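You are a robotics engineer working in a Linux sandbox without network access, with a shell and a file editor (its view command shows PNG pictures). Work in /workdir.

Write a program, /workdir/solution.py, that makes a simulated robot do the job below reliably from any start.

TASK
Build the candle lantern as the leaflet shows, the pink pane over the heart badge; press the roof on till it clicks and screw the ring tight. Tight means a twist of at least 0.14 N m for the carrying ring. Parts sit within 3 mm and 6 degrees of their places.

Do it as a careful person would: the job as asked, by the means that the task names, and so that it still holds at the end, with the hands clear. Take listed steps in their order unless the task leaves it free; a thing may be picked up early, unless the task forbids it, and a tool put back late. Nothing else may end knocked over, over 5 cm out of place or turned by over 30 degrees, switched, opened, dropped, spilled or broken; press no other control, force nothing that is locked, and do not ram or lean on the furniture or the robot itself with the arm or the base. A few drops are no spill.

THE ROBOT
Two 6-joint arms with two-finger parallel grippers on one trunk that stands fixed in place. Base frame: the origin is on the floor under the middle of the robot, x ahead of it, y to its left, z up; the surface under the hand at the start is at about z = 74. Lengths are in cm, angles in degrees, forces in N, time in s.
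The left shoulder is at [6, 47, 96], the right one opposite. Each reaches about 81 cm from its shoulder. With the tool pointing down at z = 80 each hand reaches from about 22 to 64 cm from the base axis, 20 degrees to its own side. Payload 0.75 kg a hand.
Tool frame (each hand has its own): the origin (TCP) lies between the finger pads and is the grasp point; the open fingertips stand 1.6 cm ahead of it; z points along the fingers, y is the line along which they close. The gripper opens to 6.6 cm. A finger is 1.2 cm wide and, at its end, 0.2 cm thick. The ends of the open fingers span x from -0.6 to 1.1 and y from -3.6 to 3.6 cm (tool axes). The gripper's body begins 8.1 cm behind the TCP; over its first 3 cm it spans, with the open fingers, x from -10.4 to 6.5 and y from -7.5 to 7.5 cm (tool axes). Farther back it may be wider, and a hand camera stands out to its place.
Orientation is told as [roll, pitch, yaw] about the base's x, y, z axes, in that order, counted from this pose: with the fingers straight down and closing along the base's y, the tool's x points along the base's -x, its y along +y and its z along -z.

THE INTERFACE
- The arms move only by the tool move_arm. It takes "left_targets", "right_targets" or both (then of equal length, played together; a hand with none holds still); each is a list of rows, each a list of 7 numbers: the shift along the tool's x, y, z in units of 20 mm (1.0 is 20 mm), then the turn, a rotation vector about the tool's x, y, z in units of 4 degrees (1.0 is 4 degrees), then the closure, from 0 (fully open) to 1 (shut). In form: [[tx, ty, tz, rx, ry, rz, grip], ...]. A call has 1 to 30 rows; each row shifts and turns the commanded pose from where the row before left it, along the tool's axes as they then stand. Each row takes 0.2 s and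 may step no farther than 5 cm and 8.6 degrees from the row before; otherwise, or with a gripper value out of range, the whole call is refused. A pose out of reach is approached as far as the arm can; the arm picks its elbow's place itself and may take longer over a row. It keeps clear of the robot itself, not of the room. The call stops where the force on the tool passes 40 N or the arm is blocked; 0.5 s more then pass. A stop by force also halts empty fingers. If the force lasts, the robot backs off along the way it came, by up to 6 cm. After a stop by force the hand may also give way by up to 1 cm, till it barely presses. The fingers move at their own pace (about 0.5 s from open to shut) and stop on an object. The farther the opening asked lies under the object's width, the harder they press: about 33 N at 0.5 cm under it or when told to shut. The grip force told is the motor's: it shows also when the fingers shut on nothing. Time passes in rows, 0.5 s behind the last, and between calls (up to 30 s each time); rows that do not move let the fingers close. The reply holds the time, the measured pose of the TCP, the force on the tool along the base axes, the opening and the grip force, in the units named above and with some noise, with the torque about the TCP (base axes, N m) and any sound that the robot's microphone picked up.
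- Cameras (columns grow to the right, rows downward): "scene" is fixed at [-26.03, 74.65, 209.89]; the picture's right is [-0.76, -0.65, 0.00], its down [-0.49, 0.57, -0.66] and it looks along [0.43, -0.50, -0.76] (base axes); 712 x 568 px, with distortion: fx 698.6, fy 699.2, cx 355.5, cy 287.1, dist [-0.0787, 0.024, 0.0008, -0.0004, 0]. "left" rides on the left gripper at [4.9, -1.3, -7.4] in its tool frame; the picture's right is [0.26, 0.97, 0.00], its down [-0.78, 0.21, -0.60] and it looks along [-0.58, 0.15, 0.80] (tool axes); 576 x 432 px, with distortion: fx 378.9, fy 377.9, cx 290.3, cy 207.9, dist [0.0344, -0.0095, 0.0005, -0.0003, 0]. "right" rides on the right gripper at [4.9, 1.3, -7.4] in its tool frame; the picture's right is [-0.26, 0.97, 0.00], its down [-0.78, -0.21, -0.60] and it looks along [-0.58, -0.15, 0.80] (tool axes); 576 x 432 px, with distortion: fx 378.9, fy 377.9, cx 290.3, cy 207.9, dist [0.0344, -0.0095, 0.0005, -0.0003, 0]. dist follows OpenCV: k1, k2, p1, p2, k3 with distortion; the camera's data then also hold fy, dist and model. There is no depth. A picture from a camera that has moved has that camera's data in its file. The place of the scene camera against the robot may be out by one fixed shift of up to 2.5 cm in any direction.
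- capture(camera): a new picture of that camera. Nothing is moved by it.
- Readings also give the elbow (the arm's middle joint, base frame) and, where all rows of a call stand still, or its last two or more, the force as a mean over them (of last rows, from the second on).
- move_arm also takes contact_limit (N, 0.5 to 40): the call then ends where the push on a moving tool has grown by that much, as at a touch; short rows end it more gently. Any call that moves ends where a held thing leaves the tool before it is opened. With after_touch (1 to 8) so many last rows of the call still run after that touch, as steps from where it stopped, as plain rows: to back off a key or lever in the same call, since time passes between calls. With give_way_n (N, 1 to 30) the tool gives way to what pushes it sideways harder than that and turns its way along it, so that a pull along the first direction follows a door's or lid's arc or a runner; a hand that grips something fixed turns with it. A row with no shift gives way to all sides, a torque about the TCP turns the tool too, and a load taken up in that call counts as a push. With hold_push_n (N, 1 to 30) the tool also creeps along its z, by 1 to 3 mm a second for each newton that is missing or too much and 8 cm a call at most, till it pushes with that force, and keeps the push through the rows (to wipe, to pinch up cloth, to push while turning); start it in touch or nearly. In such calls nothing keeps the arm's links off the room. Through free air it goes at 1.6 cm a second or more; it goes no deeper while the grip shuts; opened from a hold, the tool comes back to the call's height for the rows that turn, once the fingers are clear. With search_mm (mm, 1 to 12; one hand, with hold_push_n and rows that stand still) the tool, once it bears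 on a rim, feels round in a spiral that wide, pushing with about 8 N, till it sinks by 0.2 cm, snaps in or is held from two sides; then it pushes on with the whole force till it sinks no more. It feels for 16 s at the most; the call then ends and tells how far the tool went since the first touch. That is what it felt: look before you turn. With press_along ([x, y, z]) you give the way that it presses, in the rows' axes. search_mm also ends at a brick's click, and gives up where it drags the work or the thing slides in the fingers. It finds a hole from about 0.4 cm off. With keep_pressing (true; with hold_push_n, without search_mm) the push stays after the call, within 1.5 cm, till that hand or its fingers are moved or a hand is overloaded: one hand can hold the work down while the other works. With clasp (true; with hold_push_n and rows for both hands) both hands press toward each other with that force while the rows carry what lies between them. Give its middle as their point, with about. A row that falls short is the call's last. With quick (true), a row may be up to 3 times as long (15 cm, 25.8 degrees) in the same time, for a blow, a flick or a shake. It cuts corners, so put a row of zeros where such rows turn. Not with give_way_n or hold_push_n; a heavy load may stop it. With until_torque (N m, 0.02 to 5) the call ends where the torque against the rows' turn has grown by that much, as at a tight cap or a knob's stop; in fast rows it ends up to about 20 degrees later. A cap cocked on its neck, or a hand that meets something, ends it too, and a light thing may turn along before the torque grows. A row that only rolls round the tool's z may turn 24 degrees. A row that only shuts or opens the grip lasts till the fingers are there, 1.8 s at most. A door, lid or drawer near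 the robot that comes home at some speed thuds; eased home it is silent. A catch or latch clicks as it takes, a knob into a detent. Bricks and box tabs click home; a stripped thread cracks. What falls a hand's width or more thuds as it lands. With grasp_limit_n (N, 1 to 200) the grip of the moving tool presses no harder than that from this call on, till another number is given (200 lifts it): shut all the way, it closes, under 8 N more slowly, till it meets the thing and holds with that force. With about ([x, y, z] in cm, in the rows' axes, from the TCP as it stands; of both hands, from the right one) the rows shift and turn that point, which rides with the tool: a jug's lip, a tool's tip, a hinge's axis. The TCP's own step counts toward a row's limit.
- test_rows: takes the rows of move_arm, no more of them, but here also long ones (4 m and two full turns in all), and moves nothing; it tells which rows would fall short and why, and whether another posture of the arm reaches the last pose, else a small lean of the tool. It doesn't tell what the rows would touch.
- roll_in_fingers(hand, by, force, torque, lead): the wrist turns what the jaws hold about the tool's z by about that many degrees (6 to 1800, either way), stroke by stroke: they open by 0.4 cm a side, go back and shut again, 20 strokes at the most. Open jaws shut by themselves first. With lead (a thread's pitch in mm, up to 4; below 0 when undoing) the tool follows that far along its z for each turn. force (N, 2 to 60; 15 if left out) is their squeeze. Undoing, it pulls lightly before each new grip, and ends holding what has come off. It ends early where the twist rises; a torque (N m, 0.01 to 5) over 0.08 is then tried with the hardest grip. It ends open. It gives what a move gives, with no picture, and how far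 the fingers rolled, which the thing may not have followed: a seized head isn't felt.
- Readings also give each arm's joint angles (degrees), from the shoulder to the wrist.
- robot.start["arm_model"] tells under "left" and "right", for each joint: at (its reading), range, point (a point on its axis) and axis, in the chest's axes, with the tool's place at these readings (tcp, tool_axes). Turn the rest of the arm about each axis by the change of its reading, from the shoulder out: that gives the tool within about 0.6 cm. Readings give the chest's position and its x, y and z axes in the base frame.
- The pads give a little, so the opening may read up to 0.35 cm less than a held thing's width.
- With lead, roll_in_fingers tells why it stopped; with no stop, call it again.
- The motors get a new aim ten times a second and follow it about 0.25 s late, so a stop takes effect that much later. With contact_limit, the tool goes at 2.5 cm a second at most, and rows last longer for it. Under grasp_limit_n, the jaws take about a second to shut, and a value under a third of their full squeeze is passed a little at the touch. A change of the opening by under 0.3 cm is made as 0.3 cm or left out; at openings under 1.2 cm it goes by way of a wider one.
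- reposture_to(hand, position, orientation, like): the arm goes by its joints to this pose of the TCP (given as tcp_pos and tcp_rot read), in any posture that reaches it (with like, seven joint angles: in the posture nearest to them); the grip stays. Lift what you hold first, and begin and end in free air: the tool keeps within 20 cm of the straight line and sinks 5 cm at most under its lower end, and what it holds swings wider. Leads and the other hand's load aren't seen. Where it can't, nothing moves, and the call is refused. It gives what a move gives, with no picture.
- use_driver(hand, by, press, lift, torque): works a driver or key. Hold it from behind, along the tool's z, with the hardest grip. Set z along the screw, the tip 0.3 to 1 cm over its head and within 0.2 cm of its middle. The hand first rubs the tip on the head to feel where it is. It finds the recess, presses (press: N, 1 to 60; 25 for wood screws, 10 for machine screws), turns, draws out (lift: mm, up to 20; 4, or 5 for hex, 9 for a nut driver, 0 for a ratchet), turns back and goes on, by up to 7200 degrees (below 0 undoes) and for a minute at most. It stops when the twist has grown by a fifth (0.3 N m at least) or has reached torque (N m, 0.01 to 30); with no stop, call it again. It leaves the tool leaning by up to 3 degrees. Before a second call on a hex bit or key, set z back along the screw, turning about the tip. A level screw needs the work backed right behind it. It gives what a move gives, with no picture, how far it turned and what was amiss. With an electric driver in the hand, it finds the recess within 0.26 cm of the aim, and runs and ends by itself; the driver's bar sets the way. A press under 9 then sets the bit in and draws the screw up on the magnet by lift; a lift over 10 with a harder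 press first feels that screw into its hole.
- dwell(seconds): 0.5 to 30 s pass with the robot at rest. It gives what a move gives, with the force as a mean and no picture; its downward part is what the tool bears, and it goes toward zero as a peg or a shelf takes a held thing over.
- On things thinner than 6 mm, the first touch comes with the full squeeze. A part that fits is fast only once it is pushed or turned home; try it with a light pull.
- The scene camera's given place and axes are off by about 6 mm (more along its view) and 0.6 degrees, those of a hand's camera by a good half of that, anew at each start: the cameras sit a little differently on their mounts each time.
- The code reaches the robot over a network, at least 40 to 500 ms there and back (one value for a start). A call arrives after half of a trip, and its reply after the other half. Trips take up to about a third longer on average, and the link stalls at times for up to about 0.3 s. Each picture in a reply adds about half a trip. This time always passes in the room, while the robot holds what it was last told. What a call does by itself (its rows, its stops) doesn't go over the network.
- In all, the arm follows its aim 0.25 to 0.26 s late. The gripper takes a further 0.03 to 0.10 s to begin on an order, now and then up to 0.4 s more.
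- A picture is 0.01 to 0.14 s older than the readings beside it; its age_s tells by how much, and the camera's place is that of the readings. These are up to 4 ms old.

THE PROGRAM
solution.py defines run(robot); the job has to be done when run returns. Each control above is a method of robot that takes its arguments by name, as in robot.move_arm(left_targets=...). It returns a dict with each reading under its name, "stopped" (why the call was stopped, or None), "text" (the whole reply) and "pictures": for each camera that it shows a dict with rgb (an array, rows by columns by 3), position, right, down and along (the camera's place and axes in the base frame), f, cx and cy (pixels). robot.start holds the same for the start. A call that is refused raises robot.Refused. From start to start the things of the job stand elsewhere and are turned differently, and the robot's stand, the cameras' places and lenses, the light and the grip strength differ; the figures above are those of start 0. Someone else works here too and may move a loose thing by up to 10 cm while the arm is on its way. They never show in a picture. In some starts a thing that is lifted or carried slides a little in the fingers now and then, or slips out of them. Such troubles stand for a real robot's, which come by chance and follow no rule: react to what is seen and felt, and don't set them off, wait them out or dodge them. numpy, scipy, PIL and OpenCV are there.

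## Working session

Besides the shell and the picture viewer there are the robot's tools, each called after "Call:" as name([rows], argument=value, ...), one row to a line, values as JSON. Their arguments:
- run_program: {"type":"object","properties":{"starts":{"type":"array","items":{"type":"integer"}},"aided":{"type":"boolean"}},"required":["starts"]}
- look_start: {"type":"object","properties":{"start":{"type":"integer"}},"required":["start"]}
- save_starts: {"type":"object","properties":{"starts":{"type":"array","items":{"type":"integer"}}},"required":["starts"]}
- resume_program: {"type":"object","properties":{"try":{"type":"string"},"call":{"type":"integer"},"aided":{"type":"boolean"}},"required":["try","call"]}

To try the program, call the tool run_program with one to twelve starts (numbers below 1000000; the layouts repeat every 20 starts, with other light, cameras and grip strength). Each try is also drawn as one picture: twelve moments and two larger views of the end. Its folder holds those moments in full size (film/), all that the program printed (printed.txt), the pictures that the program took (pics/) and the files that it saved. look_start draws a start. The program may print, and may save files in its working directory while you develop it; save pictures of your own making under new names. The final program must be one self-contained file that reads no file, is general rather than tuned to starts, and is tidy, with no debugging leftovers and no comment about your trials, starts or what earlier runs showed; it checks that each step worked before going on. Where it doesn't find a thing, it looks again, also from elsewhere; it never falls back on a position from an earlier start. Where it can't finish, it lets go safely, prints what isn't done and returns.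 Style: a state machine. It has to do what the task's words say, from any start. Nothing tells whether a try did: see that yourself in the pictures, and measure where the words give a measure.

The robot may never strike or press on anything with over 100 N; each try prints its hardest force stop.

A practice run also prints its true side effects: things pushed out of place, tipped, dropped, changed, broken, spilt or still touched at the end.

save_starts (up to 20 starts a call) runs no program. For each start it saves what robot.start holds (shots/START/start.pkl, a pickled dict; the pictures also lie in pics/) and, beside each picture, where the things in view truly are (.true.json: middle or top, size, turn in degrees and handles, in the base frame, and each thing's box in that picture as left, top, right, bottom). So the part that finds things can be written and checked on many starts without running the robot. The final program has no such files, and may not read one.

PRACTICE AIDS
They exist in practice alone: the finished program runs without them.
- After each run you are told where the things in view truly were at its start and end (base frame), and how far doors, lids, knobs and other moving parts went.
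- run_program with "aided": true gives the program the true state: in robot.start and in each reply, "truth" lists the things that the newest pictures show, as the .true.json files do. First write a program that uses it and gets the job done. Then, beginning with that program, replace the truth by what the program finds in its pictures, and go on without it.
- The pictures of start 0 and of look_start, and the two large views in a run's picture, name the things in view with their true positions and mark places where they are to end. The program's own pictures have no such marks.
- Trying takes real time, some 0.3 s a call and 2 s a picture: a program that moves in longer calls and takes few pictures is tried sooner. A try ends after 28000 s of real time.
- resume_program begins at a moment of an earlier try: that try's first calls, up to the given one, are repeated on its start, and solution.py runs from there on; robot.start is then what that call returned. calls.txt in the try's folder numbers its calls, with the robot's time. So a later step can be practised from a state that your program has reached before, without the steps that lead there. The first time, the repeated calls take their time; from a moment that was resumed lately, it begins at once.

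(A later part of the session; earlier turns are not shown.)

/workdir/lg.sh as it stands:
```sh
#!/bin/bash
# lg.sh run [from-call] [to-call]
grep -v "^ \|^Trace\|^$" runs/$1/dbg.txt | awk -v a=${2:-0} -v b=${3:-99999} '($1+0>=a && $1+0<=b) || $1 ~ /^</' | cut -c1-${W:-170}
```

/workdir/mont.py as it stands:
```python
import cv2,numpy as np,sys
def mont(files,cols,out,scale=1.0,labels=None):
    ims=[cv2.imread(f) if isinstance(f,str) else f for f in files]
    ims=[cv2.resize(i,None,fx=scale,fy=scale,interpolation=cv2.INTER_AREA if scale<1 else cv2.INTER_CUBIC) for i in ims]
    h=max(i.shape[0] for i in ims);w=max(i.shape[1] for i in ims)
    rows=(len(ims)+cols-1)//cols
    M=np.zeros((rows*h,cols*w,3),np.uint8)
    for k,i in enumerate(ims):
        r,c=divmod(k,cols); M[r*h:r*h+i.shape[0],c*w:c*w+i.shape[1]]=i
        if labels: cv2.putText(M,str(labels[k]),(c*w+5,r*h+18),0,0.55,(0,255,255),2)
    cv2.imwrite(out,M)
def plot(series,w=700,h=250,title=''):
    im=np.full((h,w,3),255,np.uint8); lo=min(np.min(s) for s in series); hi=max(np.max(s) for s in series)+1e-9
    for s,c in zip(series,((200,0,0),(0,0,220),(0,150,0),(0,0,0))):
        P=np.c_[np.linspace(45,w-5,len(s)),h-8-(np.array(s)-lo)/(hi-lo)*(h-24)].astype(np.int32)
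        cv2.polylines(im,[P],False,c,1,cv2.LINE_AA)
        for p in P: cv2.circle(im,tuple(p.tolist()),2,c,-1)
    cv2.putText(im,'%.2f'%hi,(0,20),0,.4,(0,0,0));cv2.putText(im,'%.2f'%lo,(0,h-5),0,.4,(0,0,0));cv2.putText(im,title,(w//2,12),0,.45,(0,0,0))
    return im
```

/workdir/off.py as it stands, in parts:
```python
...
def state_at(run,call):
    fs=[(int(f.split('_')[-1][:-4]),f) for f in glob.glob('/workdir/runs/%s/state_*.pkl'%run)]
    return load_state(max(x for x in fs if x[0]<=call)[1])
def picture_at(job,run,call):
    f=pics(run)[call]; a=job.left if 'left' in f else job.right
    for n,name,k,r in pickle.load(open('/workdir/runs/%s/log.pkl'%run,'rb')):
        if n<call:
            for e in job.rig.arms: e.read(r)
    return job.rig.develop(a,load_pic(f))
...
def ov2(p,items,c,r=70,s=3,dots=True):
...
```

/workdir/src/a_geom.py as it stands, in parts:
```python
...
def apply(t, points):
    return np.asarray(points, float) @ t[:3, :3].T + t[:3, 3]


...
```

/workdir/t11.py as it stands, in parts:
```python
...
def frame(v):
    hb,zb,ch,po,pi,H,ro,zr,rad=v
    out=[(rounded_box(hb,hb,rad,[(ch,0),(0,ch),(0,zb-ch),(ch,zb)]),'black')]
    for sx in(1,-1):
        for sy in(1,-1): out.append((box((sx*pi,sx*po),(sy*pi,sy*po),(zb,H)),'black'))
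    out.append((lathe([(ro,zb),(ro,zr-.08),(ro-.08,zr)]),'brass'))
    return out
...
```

```bash
cd /workdir; for r in 025_start0 025_start13; do echo == $r; grep -E "SETBACK|sits|SITS|INSERTED|on the stud|view failed|no base" runs/$r/dbg.txt | cut -c1-150; grep tighten runs/$r/dbg.txt | tail -4; done
```

```text
== 025_start0
150 351s INSERTED candle 0 [0 0]
159 370s sits candle left [0.0 0.0 -0.0] 0.43
183 426s INSERTED pink pane 0 [0 0]
193 447s sits pink pane right [0.0 -0.0 0.0] 0.13
235 536s INSERTED yellow pane 0 [-1.1 0]
244 559s sits yellow pane right [-0.0 -0.0 0.1] 0.22
278 623s INSERTED blue pane 0 [1.1 0]
287 643s sits blue pane right [-0.0 -0.0 -0.1] 0.36
317 707s INSERTED green pane 0 [0 0]
326 728s sits green pane right [-0.0 -0.1 -0.0] 0.29
348 772s gauge no base
354 782s INSERTED roof 0 [0 0]
367 810s SETBACK the frame is not where it was
427 933s INSERTED ring 0 [-1.1 0]
433 943s on the stud [-0.1 0.1 3.6]
440 960s sits ring left [0.0 0.0 0.0] 0.34
527 1173s sits ring right [-0.0 -0.0 0.0] 0.27
509 1140s tighten 0.34 9.49 0.18
510 1140s tighten 0.34 10.43 0.18
511 1141s tighten 0.34 11.51 0.18
512 1142s tighten 0.36 12.67 0.18
== 025_start13
100 238s INSERTED candle 0 [0 0]
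109 255s sits candle left [0.0 0.0 -0.0] 0.33
135 301s INSERTED pink pane 0 [0 0]
145 322s sits pink pane right [-0.0 0.0 -0.0] 0.05
184 396s INSERTED yellow pane 0 [-1.1 0]
193 418s sits yellow pane right [-0.0 -0.1 -0.0] 0.31
224 479s INSERTED blue pane 0 [1.1 0]
233 499s sits blue pane right [0.0 -0.0 0.0] 0.21
263 564s INSERTED green pane 0 [0 0]
272 586s sits green pane right [0.0 -0.0 0.1] 0.21
293 631s gauge no base
299 641s INSERTED roof 0 [0 0]
344 731s INSERTED ring 0 [1.1 0]
353 748s on the stud [0.2 0.1 3.4]
362 764s sits ring left [-0.0 0.0 0.0] 0.57
452 973s sits ring right [-0.0 0.0 -0.0] 0.26
433 937s tighten 0.33 7.62 0.17
434 938s tighten 0.34 8.81 0.17
435 939s tighten 0.33 9.60 0.17
436 940s tighten 0.49 10.21 0.20
```

View /workdir/runs/025_start0/film.png

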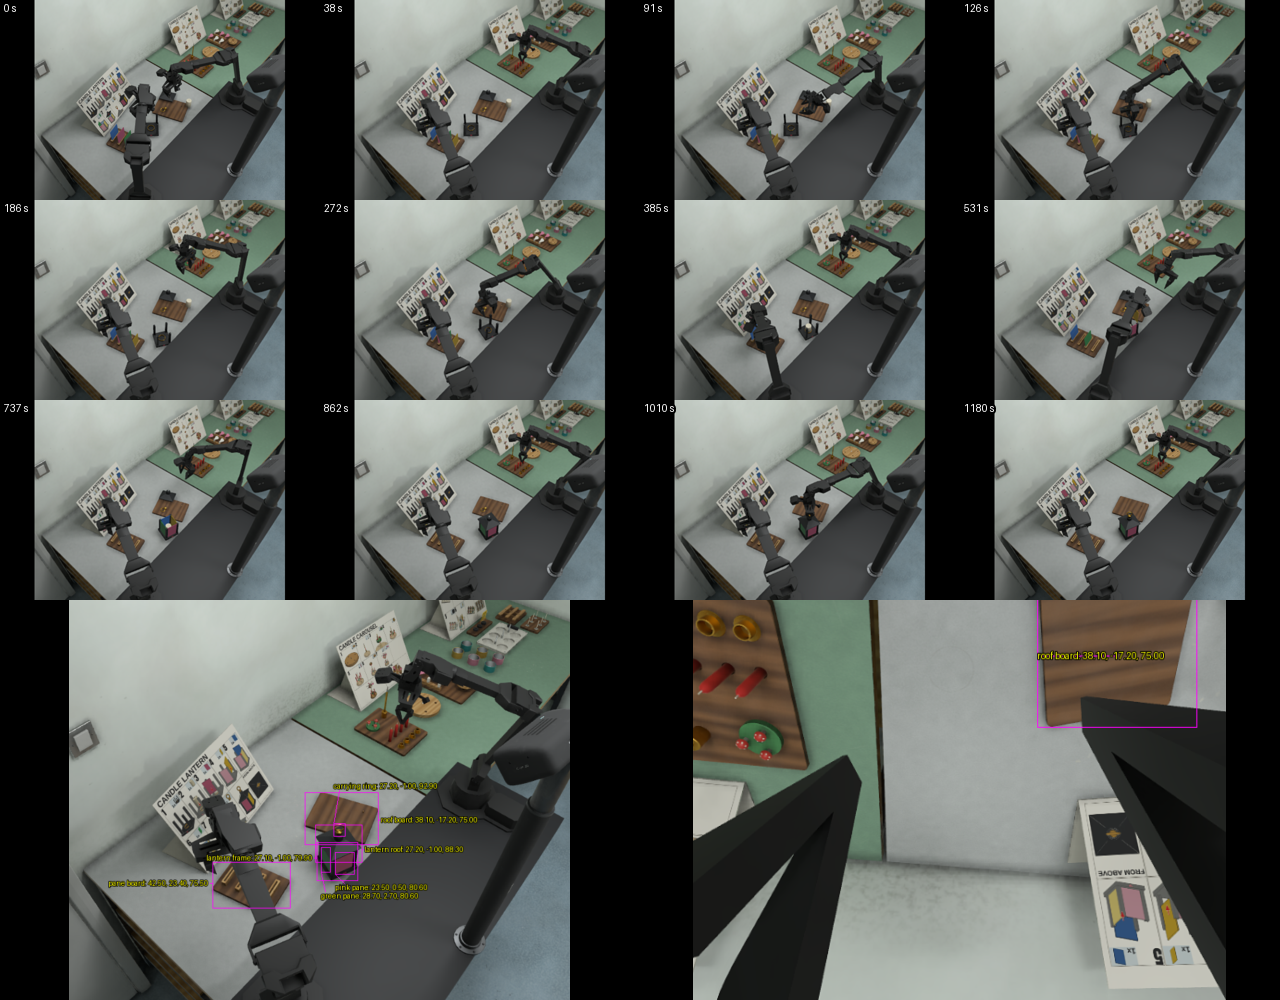

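```bash
cd /workdir; W=170 ./lg.sh 025_start0 344 400; grep -E "stroke|tighten" runs/025_start0/dbg.txt | cut -c1-120; grep -E "sight" runs/025_start13/dbg.txt | tail -12;  grep -E "sight" runs/025_start0/dbg.txt | tail -3
```

```text
348 772s gauge no base
348 772s gauge left 91 0.68 [0.3 0.1 0.2 -0.0 0.1 0.9] (43 0.93 [0.3 -0.6 1.4 -1.6 0.6 -1.0])
348 772s gauge right 0 0.00 [0 0 0 0 0 0] (181 0.85 [0.5 -1.0 2.0 0.4 -0.6 0.4])
348 772s gauged [0.6 1.0 2.0 -0.0 -0.5 -0.3] [1.0 1.5 1.1 0.4 0.4 0.8]
352 779s hover [0.3 0.1 3.4]
353 781s sink 0.30 0.53
354 782s sink -0.05 0.17
354 782s sunk [-0.4 0.5 -5.8] True
354 782s INSERTED roof 0 [0 0]
355 784s push 14.00 [0.0 -0.0 -0.0]
356 786s push 21.00 [0.0 -0.0 -0.0]
357 788s push 26.00 [0.0 -0.0 -0.0]
358 790s REPLY move_arm None {'heard': 'snap'}
358 790s push 30.00 [0.0 0.0 -0.1]
362 799s == STATE check_part
364 802s sight left None 1.37 False
366 806s sight left (100 0.54) 1.37 False
367 810s SETBACK the frame is not where it was
367 810s == STATE recover
368 811s == STATE check_frame
372 817s sight left (254 0.67) 1.67 True
374 821s sight left (231 0.75) 1.28 True
376 827s sight left None 1.28 False
379 835s sight right (244 0.73) 0.49 True
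381 839s sight right (227 0.71) 1.14 True
383 845s sight right (159 0.53) 1.98 True
384 850s == STATE check_part
386 854s sight left (219 0.62) 0.06 True
388 858s sight left (211 0.64) 0.27 True
389 862s == STATE fetch_part
393 871s inspect ring 2 (0.87 265 <40.84 -14.12 76.45 y157.3 t101.6>)
393 871s chosen ring 27.01 <42.11 -11.13 76.75 y64.6 t168.4> <28.47 -1.33 93.67 y131.6 t90.0> 3.45
396 878s last look ring (0.93 199 [0.5 1.0 -0.3 -0.1 0.2 0.3])
450 986s stroke 179.52 0.10 0.15 [3.3 -1.0 -0.9] 0.00
456 1007s stroke 179.63 0.09 0.46 [1.3 0.0 -0.3] 179.52
463 1028s stroke 179.50 0.09 0.15 [1.4 -0.3 -0.4] 359.15
470 1048s stroke 179.73 0.06 0.17 [1.3 -0.1 -0.8] 538.65
477 1069s stroke 179.38 0.07 0.17 [1.0 1.2 -1.1] 718.39
484 1089s stroke 179.29 0.07 0.15 [0.0 -0.2 -1.2] 897.77
491 1109s stroke 179.64 0.12 0.20 [0.2 -0.3 -0.8] 1077.06
497 1129s stroke 171.40 -0.19 0.18 [1.0 0.0 -0.3] 1256.70
499 1131s tighten 0.07 0.10 0.17
500 1132s tighten 0.29 0.68 0.18
501 1133s tighten 0.27 1.60 0.18
502 1134s tighten 0.27 2.42 0.18
503 1135s tighten 0.32 3.52 0.18
504 1136s tighten 0.32 4.87 0.18
505 1136s tighten 0.28 5.53 0.18
506 1137s tighten 0.32 6.30 0.18
507 1138s tighten 0.29 7.40 0.18
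508 1139s tighten 0.33 8.52 0.18
509 1140s tighten 0.34 9.49 0.18
510 1140s tighten 0.34 10.43 0.18
511 1141s tighten 0.34 11.51 0.18
512 1142s tighten 0.36 12.67 0.18
37 88s sight right (309 0.90) 2.48 True
40 110s sight right (394 0.83) 1.96 True
56 144s sight left (315 0.73) 0.23 True
59 151s sight left (116 0.61) 0.23 False
62 158s sight left None 0.23 False
65 165s sight right (368 0.89) 0.95 True
67 169s sight right (283 0.75) 3.85 True
69 174s sight right (293 0.74) 2.01 True
310 664s sight left (123 0.61) 0.25 True
312 667s sight left (120 0.59) 0.25 False
444 956s sight left (223 0.64) 3.44 True
446 960s sight left (216 0.72) 0.21 True
388 858s sight left (211 0.64) 0.27 True
519 1156s sight left (218 0.66) 0.23 True
521 1159s sight left (211 0.68) 0.18 True
```

```bash
cd /workdir; cat src/f_rig.py; sed -n 1,60p src/g_eyes.py | head -5; grep -n "class Calibration" -A95 src/c_arm.py src/g_eyes.py src/e_things.py | cut -d- -f3- | head -130
```

```text
# ----------------------------------------------------------------------------------------------
# Moving and looking
# ----------------------------------------------------------------------------------------------
class Setback(Exception):
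    """A step did not go as meant."""


def hand_down(yaw, lean=0.0, bank=0.0):
    """A tool's orientation: its camera looks along the yaw, and the fingers lean that way from straight down."""
    return turn(Z, yaw) @ pose(TOOL_DOWN) @ turn(Y, -lean) @ turn(X, bank)


class Rig:
    """Both arms and their cameras, among the things that are known so far."""

    def __init__(self, robot, things):
        self.robot, self.things = robot, things
        self.arms = self.left, self.right = Arm("left", robot.start), Arm("right", robot.start)
        self.heard = ""
        self.setbacks, self.dice = 0, np.random.default_rng(0)

    def vary(self, step):
        """A random change that grows with each setback, so that a step is not tried the same way again."""
        return self.dice.uniform(-step, step) * min(self.setbacks, 3)

    def other(self, arm):
        return self.right if arm is self.left else self.left

    @property
    def free_arms(self):
        return [arm for arm in self.arms if not arm.load]

    # -- Keeping clear

    def bodies(self, arm, joints, opening):
        """The arm's (body, place) pairs: forearm and palm first, then the fingers and what they hold."""
        chain = arm.true_links(joints)
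        out = [(FOREARM_BODY, chain[2]), (PALM_BODY, chain[-1]), (finger_body(round(opening, 1)), chain[-1])]
        return out + ([(arm.load.body, chain[-1] @ arm.hold)] if arm.load else [])

    def clearance(self, arm, joints, opening=None, limit=2.0):
        """The least distance of the arm and its load from everything."""
        other = self.other(arm)
        near = [(thing.name, thing.body, thing.place) for thing in self.things.values()
                if thing.place is not None and thing not in (arm.load, other.load)]
        near += [("stand", STAND_BODY, np.eye(4))]
        near += [("arm", *pair) for pair in self.bodies(other, other.joints, other.opening)]
        for index, (body, place) in enumerate(self.bodies(arm, joints, arm.opening if opening is None else opening)):
            bulky = 0.3 if index < 2 else 0.0
            limit = min(limit, float((body.skin @ place[2, :3]).min() + place[2, 3] - TABLE - bulky))
            for name, *pair in near:
                spare = 1.5 if name == "arm" else bulky
                limit = separation((body, place), pair, limit + spare) - spare
        return limit

    def raised(self, arm, joints, height):
        """The posture with the tool lifted to a height, and drawn in where that is out of reach."""
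        tool = arm.tool_at(joints)
        if tool[2, 3] >= height:
            return joints
        tool = shift(z=height - tool[2, 3]) @ tool
        inward = unit((arm.shoulder - apply(tool, -HAND * Z)) * (1, 1, 0))
        for _ in range(30):
            lifted = arm.solve(tool)
            if lifted[2] > JOINT_RANGE[2, 0] + 10:
                break
            tool = shift(*inward) @ tool
        lifted[5] = joints[5] + wrap(lifted[5] - joints[5])
        return np.clip(lifted, *JOINT_RANGE.T)

    def exits(self, arm, joints, low):
        """Ways out of a posture into free air, each a list of postures."""
        backed = arm.solve(arm.tool_at(joints) @ shift(z=-6.0))
        starts = [[]] + ([[backed]] if arm.ease(backed) > 0 and abs(backed[5] - joints[5]) < 90 else [])
        heights = (low + 4, low + 8, low + 13, low + 19, TABLE + 36)
        return starts + [start + [self.raised(arm, ([joints] + start)[-1], height)] for start in starts
                         for height in heights if height > arm.tool_at(([joints] + start)[-1])[2, 3] + 1.0]

    def route(self, arm, goal):
        """The postures by way of which the arm gets to a goal without touching anything, or None."""
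        here, checked = arm.joints, {}
        ends = [(arm.tool_at(end), self.clearance(arm, end)) for end in (here, goal)]

        def needed(joints, room):
            tool = arm.tool_at(joints)
            return min([room] + [has - 0.2 + 0.06 * room * max(gap(tool, end)[0] - 2.0, 0.0) for end, has in ends])

        def free(a, b, room):
            key = (a.tobytes(), b.tobytes(), room)
            if key not in checked:
                checked[key] = all(self.clearance(arm, joints) > needed(joints, room) for joints in arm.sweep(a, b))
            return checked[key]

        def effort(way):
            return sum(15.0 + np.abs(b - a).max() + 2 * gap(arm.tool_at(a), arm.tool_at(b))[0]
                       for a, b in zip(way, way[1:]))

        low = min(tool[2, 3] for tool, _ in ends)
        outs, ins = self.exits(arm, here, low), self.exits(arm, goal, low)
        for room in (1.6, 0.7):
            if free(here, goal, room):
                return [goal]
            leaving, coming = ([way for way in ([end] + way for way in ways)
                                if all(free(a, b, room) for a, b in zip(way, way[1:]))]
                               for end, ways in ((here, outs), (goal, ins)))
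            for middle in ([], [self.rest(arm, (here[5] + goal[5]) / 2)]):
                for way in sorted((out + middle + back[::-1] for out in leaving for back in coming), key=effort):
                    if all(free(a, b, room) for a, b in zip(way, way[1:])):
                        return way[1:]
        return None

    @staticmethod
    def rest(arm, roll):
        """A posture high up on the arm's own side."""
        return np.array([-np.sign(arm.shoulder[1]) * 22.0, -18.0, 95.0, 0.0, 100.0, roll])

    # -- Moving

    def send(self, arm, rows, **options):
        """Plays rows; returns why they were cut short, if they were."""
        for first in range(0, len(rows), 30):
            try:
                reply = self.robot.move_arm(**{arm.side + "_targets": rows[first:first + 30]}, **options)
            except self.robot.Refused as refusal:
                raise Setback(f"a move was refused: {refusal}") from refusal
            for each in self.arms:
                each.read(reply)
            if arm.load:
                arm.load.place = arm.tool @ arm.hold
            self.heard += str(reply.get("heard", ""))
            short = [key for key in reply if "out of reach" in key and key.startswith(arm.side)]
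            if reply["stopped"] or short:
                arm.restart()
                return reply["stopped"] or short[0]
        return None

    def follow(self, arm, path, free=True):
        """Plays a joint path; a free one is expected to touch nothing."""
        start = arm.joints
        rows, sense = arm.rows_along(path)
        stopped = self.send(arm, rows)
        if stopped:
            raise Setback(f"the {arm.side} arm was stopped: {stopped}")
        if free:
            arm.learn(start, path[-1], sense)

    def glide(self, arm, goal, step=1.5, free=True, start=None):
        """Moves the tool in a straight line."""
        path = arm.line(arm.tool if start is None else start, goal, step)
        if min(arm.ease(joints) for joints in path) < -3.5:
            raise Setback(f"a move is out of the {arm.side} arm's reach")
        self.follow(arm, path, free)

    def travel(self, arm, goal):
        """Takes the arm to a posture, round whatever is in the way."""
        way = self.route(arm, goal)
        if way is None:
            raise Setback(f"the {arm.side} arm finds no free way")
        for joints in way:
            if np.abs(joints - arm.joints).max() > 1.5 or joints is goal:
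                self.follow(arm, arm.sweep(arm.joints, joints))

    def park(self, arm):
        """Takes an arm to its rest; the other one goes to its own first if it is in the way."""
        if np.abs(arm.joints - self.rest(arm, 0.0)).max() > 4.0:
            if self.route(arm, self.rest(arm, 0.0)) is None:
                self.travel(self.other(arm), self.rest(self.other(arm), 0.0))
            self.travel(arm, self.rest(arm, 0.0))

    def settle(self, arm, goal, tolerance, tip=(0.0, 0.0, 0.0), tries=6):
        """Corrects the tool till a point on it is within a tolerance of its goal across; tells if it got there."""
        for attempt in range(tries + 1):
            miss = offset(arm.tool @ shift(*tip), goal @ shift(*tip))
            if norm(miss[:2]) < tolerance and abs(miss[2]) < 0.1 + tolerance and np.degrees(norm(miss[3:])) < 0.8:
                return True
            if attempt < tries:
                self.follow(arm, [arm.trim(goal, tip)])
        return False

    def push(self, arm, posture, forces, rolls=0.0, **options):
        """Bears straight down from a posture, with a row for each force and roll of the tool."""
        rows = []
        for force, roll in np.broadcast(forces, rolls):
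            rolled = posture + (0, 0, 0, 0, 0, roll)
            rows += arm.rows_to(rolled + arm.bias + arm.wind_up(rolled, force))
        return self.send(arm, rows, **options)

    def set_fingers(self, arm, opening, force=200.0):
        if opening == FULL_OPENING and arm.opening > FULL_OPENING - 0.1:
            return
        arm.grip = float(np.clip(1.0 - opening / FULL_OPENING, 0.0, 1.0))
        self.send(arm, [[0.0] * 6 + [arm.grip]] * 2, grasp_limit_n=force)

    # -- Looking

    def develop(self, arm, data):
        """A picture of an arm's camera, with both hands masked in it."""
        joints = joints_for(arm.shoulder, camera_pose(data) @ inv(arm.nominal_mount))
        arm.greys.append(table_grey(data["rgb"]))
        picture = Picture(data, arm.camera_at(joints), np.median(arm.greys, axis=0))
        picture.arm, picture.joints, other = arm, joints, self.other(arm)
        picture.passers = [(finger_shape(round(other.opening, 2)) + PALM_SHAPE, other.tool)]
        picture.blind |= picture.cover(finger_shape(round(arm.opening, 2)), picture.camera @ inv(arm.mount), 4)
        picture.murky |= picture.cover(*picture.passers[0], 5)
        return picture

    def capture(self, arm):
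        return self.robot.capture(camera=arm.side)["pictures"][arm.side]

    def look(self, arm):
        return self.develop(arm, self.capture(arm))

    @staticmethod
    def aim(arm, point, distance, orientation, angle=25.0):
        """The posture with a point at a distance before the camera, seen between the fingers."""
        eye = arm.mount[:3, 3]
        sight = unit((-np.tan(np.radians(angle)), -eye[1] / 12.0, 1.0))
        return arm.solve(shift(*(point - apply(orientation, eye + distance * sight))) @ orientation)

    def fit_mount(self, arm, shots):
        """Finds where the camera really sits from the outline of the open fingers."""
        pictures = [Picture(data, arm.nominal_mount, table_grey(data["rgb"])) for data in shots]
        fits = [fit_shape(pictures, finger_shape(FULL_OPENING), shift(*guess), np.array([0.4] * 3 + [0.35] * 3),
                          (50, 40, 30, 20, 14, 8, 5, 3, 2), np.eye(4)) for guess in 0.7 * np.array([0 * X, X, -X, Z, -Z])]
        fit = max(fits, key=lambda fit: fit.matched)
        if fit.support < 0.55:
            raise Setback(f"the {arm.side} camera does not see its fingers plainly")
        arm.mount = inv(fit.place) @ arm.nominal_mount


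class Calibration:
    """A Kalman filter for the errors of both arms and the frame's place, fed with sightings of the frame."""

    SPREAD = np.array([1.5, 0.5, 0.6, 2.8, 2.8, 3.0, 0.7, 0.7, 0.7, 0.3, 0.3, 0.3])

    def __init__(self, arms, frame):
        self.arms, self.frame = arms, frame
        self.state, self.surprise = np.zeros(27), 0.0
        self.covariance = np.diag(np.concatenate([self.SPREAD, self.SPREAD, np.zeros(3)]) ** 2)

    def unpin(self, place, spread=10.0):
        """Forgets the frame's place, but for a guess."""
        self.state[24:] = place[0, 3], place[1, 3], yaw_of(place)
        self.covariance[24:] = self.covariance[:, 24:] = 0.0
        self.covariance[24:, 24:] = np.diag([spread, spread, 4 * spread]) ** 2
        self.frame.place = upright(*self.state[24:26], TABLE, self.state[26])

    def turn_frame(self, angle):
        self.state[26] = wrap(self.state[26] + angle)
        self.frame.place = upright(*self.state[24:26], TABLE, self.state[26])

    def absorb(self, picture, fit):
        """Takes a sighting in, unless it is at odds with the earlier ones."""
        arm, first = picture.arm, 12 * self.arms.index(picture.arm)
        seen = fit.place @ turn(Z, 90 * round(wrap(self.state[26] - yaw_of(fit.place)) / 90))
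        noise = (8 * np.linalg.inv(fit.information + 1e-6 * np.eye(6))
                 + np.diag([0.06] * 3 + [np.radians(0.15)] * 3) ** 2)

        def miss(state):
            camera = arm.camera_at(picture.joints, state[first:first + 12])
            return offset(picture.camera @ inv(camera) @ upright(*state[24:26], TABLE, state[26]), seen)

        state = self.state
        for _ in range(3):
            now = miss(state)
            slopes = np.column_stack([(now - miss(state + 0.01 * step)) / 0.01 for step in np.eye(27)])
            surprise = now + slopes @ (state - self.state)
            weight = np.linalg.inv(slopes @ self.covariance @ slopes.T + noise)
            gain = self.covariance @ slopes.T @ weight
            state = self.state + gain @ surprise
        self.surprise = float(surprise @ weight @ surprise)
        if self.surprise > 40.0:
            return False
        self.state, self.covariance = state, self.covariance - gain @ slopes @ self.covariance
        self.arms[0].error, self.arms[1].error = state[:12].copy(), state[12:24].copy()
        self.frame.place = upright(*state[24:26], TABLE, state[26])
        picture.camera = arm.camera_at(picture.joints)
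        return True


def heading(direction):
    return float(np.degrees(np.arctan2(direction[1], direction[0])))
```

```bash
cd /workdir; cat > p3.py <<'E'
from off import *
run='025_start0'
ims=[]
for c in (364,366,372,386):
    job=state_at(run,c); p=picture_at(job,run,c)
    its=[(t,t.place) for t in job.things.values() if t.name in('frame',)]
    ims.append(ov2(p,its,apply(job.frame.place,6*Z),r=150,s=2))
cv2.imwrite('v/a.png',np.vstack([np.hstack(ims[:2]),np.hstack(ims[2:])]))
E
python p3.py && echo ok; cat src/e_things.py | sed -n 1,255p
```

```text
ok


# ----------------------------------------------------------------------------------------------
# The things of the job. Each has its origin in the middle of its foot
# ----------------------------------------------------------------------------------------------
TABLE, BOARD = 74.0, 1.2
POST_IN, POST_OUT, POST_TOP, FLOOR_TOP, GROOVE = 3.318, 4.494, 11.8, 1.8, 4.05
PANE_HALF, PANE_HEIGHT = 3.65, 10.0
CANDLE_RADIUS, CANDLE_HEIGHT = 1.9, 5.75
KNOB_TOP, STUD_TOP = 5.5, 6.3
LOOP_MIDDLE, LOOP_RADIUS, LOOP_OUTER = 2.8, 1.5, 1.8
CORNERS = [(1, 1), (-1, 1), (-1, -1), (1, -1)]
PANES = ["pink pane", "yellow pane", "blue pane", "green pane"]  # anticlockwise from the heart badge
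ORDER = ["candle", *PANES, "roof", "ring"]
WORK_AREA = (16.0, 70.0, -56.0, 50.0)


class Thing:
    """A thing's looks and bulk, the ways it may rest, and where it is as far as that is known."""

    def __init__(self, name, shape, hulls, stances=(), slack=(2, 2, 1, 4, 4, 20), support=0.5, symmetry=1):
        self.name, self.shape, self.body = name, shape, Body(hulls)
        self.from_above = shape  # what of it can be relied on in a last look before it is taken
        self.core = max(shape, key=lambda piece: piece.radius * bool(piece.paint)).middle  # where its paint is
        self.twins = [turn(Z, 360 * k / symmetry) for k in range(symmetry)]
        self.stances, self.slack, self.support = stances, np.array(slack, float), support
        self.holder, self.fitted = None, {}  # what it is fitted to, and the pieces of what is fitted to it
        self.place, self.done = None, False

    @property
    def place(self):
        if self.holder is None:
            return self.own_place
        return None if self.holder.place is None else self.holder.place @ self.own_place

    @place.setter
    def place(self, place):
        self.own_place = place if self.holder is None else inv(self.holder.place) @ place

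    @property
    def outfit(self):
        return [piece for pieces in self.fitted.values() for piece in pieces]

    @property
    def middle(self):
        return apply(self.place, self.body.middle)

    def fit_to(self, holder, place):
        self.holder, self.place = holder, place
        holder.fitted[self.name] = [piece.moved(self.own_place, piece.paint if self.name == "roof" else None)
                                    for piece in self.shape]

    def come_off(self):
        del self.holder.fitted[self.name]
        self.own_place, self.holder = self.place, None


def stances(heights, yaws, tilt=0.0):
    return [upright(0, 0, TABLE + height, yaw) @ turn(X, tilt) for height in heights for yaw in yaws]


def make_frame():
    posts = [box((x * POST_IN, x * POST_OUT), (y * POST_IN, y * POST_OUT), (FLOOR_TOP, POST_TOP)) for x, y in CORNERS]
    shape = [Piece(rounded_box(5, 5, 0.34, [(0.33, 0), (0, 0.33), (0, 1.51), (0.33, 1.84)]), "black"),
             Piece(lathe([(2.24, FLOOR_TOP), (2.24, 2.52), (2.16, 2.6)]), "brass")]
    hulls = [box((-5, 5), (-5, 5), (0, FLOOR_TOP)), lathe([(2.3, FLOOR_TOP), (2.3, 2.6)], 8)]
    return Thing("frame", shape + [Piece(post, "black") for post in posts], hulls + posts,
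                 stances([0], range(0, 90, 15)))


def make_roof():
    skirt = box((-4.8, 4.8), (-4.8, 4.8), (0, 0.75))
    slopes = np.concatenate([box((-5.3, 5.3), (-5.3, 5.3), (0.75, 0.95)), box((-1.45, 1.45), (-1.45, 1.45), (3.2,))])
    knob, stud = [(1.5, 3.2), (1.5, 5.1), (1.12, KNOB_TOP)], [(0.25, KNOB_TOP), (0.25, STUD_TOP)]
    shape = [Piece(slopes, "black"), Piece(skirt, "black"), Piece(lathe(knob), "black"), Piece(lathe(stud, 12), "pale")]
    return Thing("roof", shape, [skirt, slopes, lathe(knob, 12), lathe(stud, 6)],
                 stances([0.8], range(0, 90, 15)), (2, 2, 1.5, 10, 10, 20), 0.6, 4)


def make_ring():
    collar = [(0.94, 0), (0.99, 0.05), (0.99, 1.05), (0.65, 1.35)]
    shape = [Piece(corners, "brass") for corners in [lathe(collar)] + torus(LOOP_RADIUS, 0.28, LOOP_MIDDLE)]
    ring = Thing("ring", shape, [lathe(collar, 12)] + torus(LOOP_RADIUS, 0.3, LOOP_MIDDLE, 10),
                 stances([1.7], range(0, 360, 20), 102) + stances([BOARD], range(0, 180, 30)),
                 (1.5, 1.5, 1.5, 20, 20, 20), 0.42, 2)
    ring.core = ring.body.middle
    return ring


def make_candle():
    radius, height = CANDLE_RADIUS, CANDLE_HEIGHT
    profile = [(radius - 0.13, 0), (radius, 0.13), (radius, height - 0.13), (radius - 0.13, height)]
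    return Thing("candle", [Piece(lathe(profile), "cream")], [lathe(profile[1:3], 12), lathe(profile[::3], 12)],
                 stances([0.6], [0]) + stances([radius + 0.4], range(0, 180, 15), 90), (2, 2, 2, 15, 15, 5),
                 0.55, 24)


def make_pane(name):
    slab = box((-PANE_HALF, PANE_HALF), (-0.15, 0.15), (0, PANE_HEIGHT))
    pane = Thing(name, [Piece(slab, name.split()[0])], [slab], stances([1.3], range(0, 180, 15)),
                 (2, 2, 1, 0.05, 0.05, 20), symmetry=2)
    pane.from_above = [Piece(slab * (1, 1, 0.002) + (0, 0, 0.998 * PANE_HEIGHT), name.split()[0])]
    return pane


def make_board(name, half_x, half_y, fittings):
    top = rounded_box(half_x, half_y, 0.8, [(0, 0), (0, BOARD)])
    return Thing(name, [Piece(top, "wood")] + [Piece(corners, None) for corners in fittings], [top] + fittings,
                 stances([0], range(0, 180, 10)), (3, 3, 0.1, 0.3, 0.3, 20), 0.4)


def make_things():
    holders = [box((-4.4, 4.4), (y - 0.8, y + 0.8), (BOARD, 3.0)) for y in (-7.5, -2.5, 2.5, 7.5)]
    pegs = [lathe([(0.3, BOARD), (0.3, 2.1)], 6) + (3.4 * side, -6.2 * side, 0) for side in (1, -1)]
    tent = np.concatenate([box((-21.5, 21.5), (-0.5, 19.3), (0,)), box((-21.5, 21.5), (14.4, 15.4), (27,))])
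    beside = box((0, 70), (-40, -7), (0, 20))
    things = [make_frame(), make_roof(), make_ring(), make_candle(), *map(make_pane, PANES),
              make_board("pane board", 7.0, 10.4, holders), make_board("roof board", 8.4, 11.2, pegs),
              Thing("leaflet", [Piece(tent, None)], [tent]),
              Thing("next table", [Piece(beside * (1, 1, 0.01), None)], [beside])]
    return {thing.name: thing for thing in things}


# ----------------------------------------------------------------------------------------------
# Finding the things in pictures
# ----------------------------------------------------------------------------------------------
LEAFLET_PRINTS = {"pink": [(-1.1, 18.3), (7.0, 4.9)], "yellow": [(9.8, 18.5), (10.0, 5.0)], "blue": [(16.7, 19.5)],
                  "green": [(-17.7, 7.7)], "black": [(14.0, 6.0), (18.2, 6.0)]}


def find_leaflet(pictures):
    """The leaflet's place, from the coloured drawings on its sloping face."""
    best = np.array([60.0, 0.0, -90.0])
    for span, count in (((16, 28, 30), (21, 36, 21)), ((2, 2, 4), (9, 9, 9))):
        axes = [np.linspace(-half, half, number) for half, number in zip(span, count)]
        trials = best + np.stack(np.meshgrid(*axes), -1).reshape(-1, 3)
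        cos, sin, score = np.cos(np.radians(trials[:, 2])), np.sin(np.radians(trials[:, 2])), 0.0
        for paint, spots in LEAFLET_PRINTS.items():
            for x, z in np.reshape(np.array(spots)[:, None] + [(0, 0), (0.6, 0.8), (-0.6, -0.8)], (-1, 2)):
                y = 0.5625 * z
                score += np.sqrt(evidence(pictures, paint, np.column_stack([
                    trials[:, 0] + cos * x - sin * y, trials[:, 1] + sin * x + cos * y, 0 * cos + TABLE + z])))
        best = trials[np.argmax(score)]
    return upright(best[0], best[1], TABLE, best[2]) if score.max() > 6.0 else None


def find_table_corner(pictures):
    """The near right corner of the table's top."""
    xs, ys = np.arange(50.0, 10.0, -0.25), np.arange(24.0, -66.0, -1.0)
    points = np.stack(np.meshgrid(xs, ys, [TABLE], indexing="ij"), -1)[:, :, 0]
    pale = evidence(pictures, "pale", points)
    top = (pale + evidence(pictures, "wood", points))[:, ys > -24].mean(1)
    near = np.argmax(np.cumsum(top - 0.35))
    return shift(xs[near], ys[np.argmax(np.cumsum(np.percentile(pale[:near], 70, axis=0) - 0.35))], TABLE)


def around(point, reach):
    """The area of the table within a reach of a point."""
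    return np.repeat(point[:2], 2) + np.array([-reach, reach, -reach, reach])


def others_than(thing, things):
    """The known things apart from one, and from what is fitted to it."""
    return [other for other in things.values() if other.place is not None and thing not in (other, other.holder)]


def scenery_for(thing, things):
    """What may hide a thing, as (shape, place) pairs."""
    return [(other.shape, other.place) for other in others_than(thing, things)] + [(STAND_SHAPE, np.eye(4))]


def crowded(thing, place, things):
    """Whether the thing at a place would stand in the frame or reach well into anything else."""
    for other in others_than(thing, things):
        if other.name == "frame" and norm((apply(place, thing.body.middle) - other.middle)[:2]) < 5.0:
            return True
        if separation((thing.body, place), (other.body, other.place), 0.0) < -1.0:
            return True
        if "board" in thing.name and "board" in other.name and gap(place, other.place)[0] < 12.0:
            return True
    return False


def refit(thing, pictures, things, guess, reaches=(10, 6, 4, 3, 2), slack=None, shape=None, leniency=1.0):
    """The thing's fit near a guessed place, or None if the pictures do not bear it out."""
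    fit = fit_shape(pictures, shape or thing.shape + thing.outfit, guess,
                    np.array(thing.slack if slack is None else slack, float), reaches, scenery=scenery_for(thing, things))
    return fit if fit.support > thing.support * leniency and fit.matched > 30 else None


def merit(fit):
    return fit.support * fit.matched ** 0.2


def best_turn(thing, pictures, things, place, pivot, slack=None, leniency=1.0):
    """The best fit of a thing that is turned any way about the upright line through a pivot, or None."""
    fits = [refit(thing, pictures, things, shift(*pivot) @ turn(Z, yaw) @ shift(*-pivot) @ place, (8, 6, 4, 3),
                  slack, leniency=leniency) for yaw in range(0, 360, 30)]
    return max(filter(None, fits), key=merit, default=None)


def find(thing, pictures, things, area=WORK_AREA, leniency=1.0):
    """The best fit of a thing anywhere in an area, or None."""
    shape, paint, fits = thing.shape + thing.outfit, thing.shape[0].paint, []
    ways = [stance @ turn(Z, yaw) for stance in thing.stances for yaw in range(0, 360 if thing.outfit else 1, 90)]
    height = np.median([apply(stance, thing.core)[2] for stance in thing.stances])
    size = 2 * float(np.median(thing.body.half))
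    for seed in seeds(pictures, paint, height, size, area, 5):
        around = seed + 0.3 * size * np.array([(0, 0, 0), X, -X, Y, -Y])
        rated = [(evidence([picture], paint, around).mean(), picture)
                 for picture in pictures if picture.shows(picture.project(around)).all()]
        rated = [(amount / norm(picture.eye - seed), picture) for amount, picture in rated
                 if amount >= 0.15 * max(amount for amount, _ in rated)]
        views = [picture for _, picture in sorted(rated, key=lambda pair: -pair[0])[:4]]
        guesses = [shift(*(seed - apply(stance, thing.core))[:2]) @ stance for stance in ways]
        found = [refit(thing, views, things, guess, (10, 6, 4, 3), leniency=0.7 * leniency) for picture in views[:2]
                 for score, guess in hunt(picture, shape, guesses, 1.0 + 0.3 * size)[:2] if score > 0.12]
        found = list(filter(None, found))
        if found and thing.name == "ring":
            loop = max(found, key=merit).place
            found.append(best_turn(thing, views, things, loop, apply(loop, LOOP_MIDDLE * Z), leniency=leniency))
        fits += [fit for fit in found
                 if fit and fit.support > thing.support * leniency and not crowded(thing, fit.place, things)]
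        if fits and max(fit.support for fit in fits) > 0.8:
            break
    return max(fits, key=merit, default=None)


def find_badge(frame, pictures, things):
    """By how many degrees the frame's axes have to be turned for the heart badge to be on their -y side."""
    scenery, scores = scenery_for(frame, things) + [(frame.shape, frame.place)], []
    for quarter in range(4):
        side = frame.place @ turn(Z, 90 * quarter)
        spot, beside = (apply(side, box(xs, (-5.2,), (0.7, 1.1))) for xs in ((-0.3, 0, 0.3), (-2.2, 2.2)))
        score = 0.0
        for picture in pictures:
            if unit(picture.eye - spot[0]) @ side[:3, 1] < -0.1 and not hidden(spot, picture.eye, scenery).any():
                score += max(evidence([picture], paint, spot).mean() - evidence([picture], paint, beside).max()
                             for paint in ("pink", "red"))
                if things[PANES[0]].holder:
                    score += evidence([picture], "pink", apply(side, box((-2, 2), (-GROOVE,), (3, 9)))).min()
        scores.append(score)
    best, second = np.sort(scores)[:-3:-1]
    return 90.0 * np.argmax(scores) if best > 0.25 + 2 * max(second, 0.0) else None


def wick_contrast(place, picture):
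    """How plainly a picture shows a wick on the top of a candle at a place; negative if that is on its foot."""
    patch = np.stack(np.meshgrid(*[np.linspace(-0.8, 0.8, 25)] * 2, [0.0]), -1)[:, :, 0]
    for sign, end in ((1, place @ shift(z=CANDLE_HEIGHT)), (-1, place)):
        pixels = picture.project(apply(end, patch))
        if sign * unit(picture.eye - end[:3, 3]) @ end[:3, 2] > 0.25 and picture.shows(pixels).all():
            bright = cv2.GaussianBlur(picture.colours(pixels).mean(-1), (0, 0), 0.7)
            return sign * float(np.abs(bright / cv2.medianBlur(bright, 5) - 1).max())
    return 0.0
```

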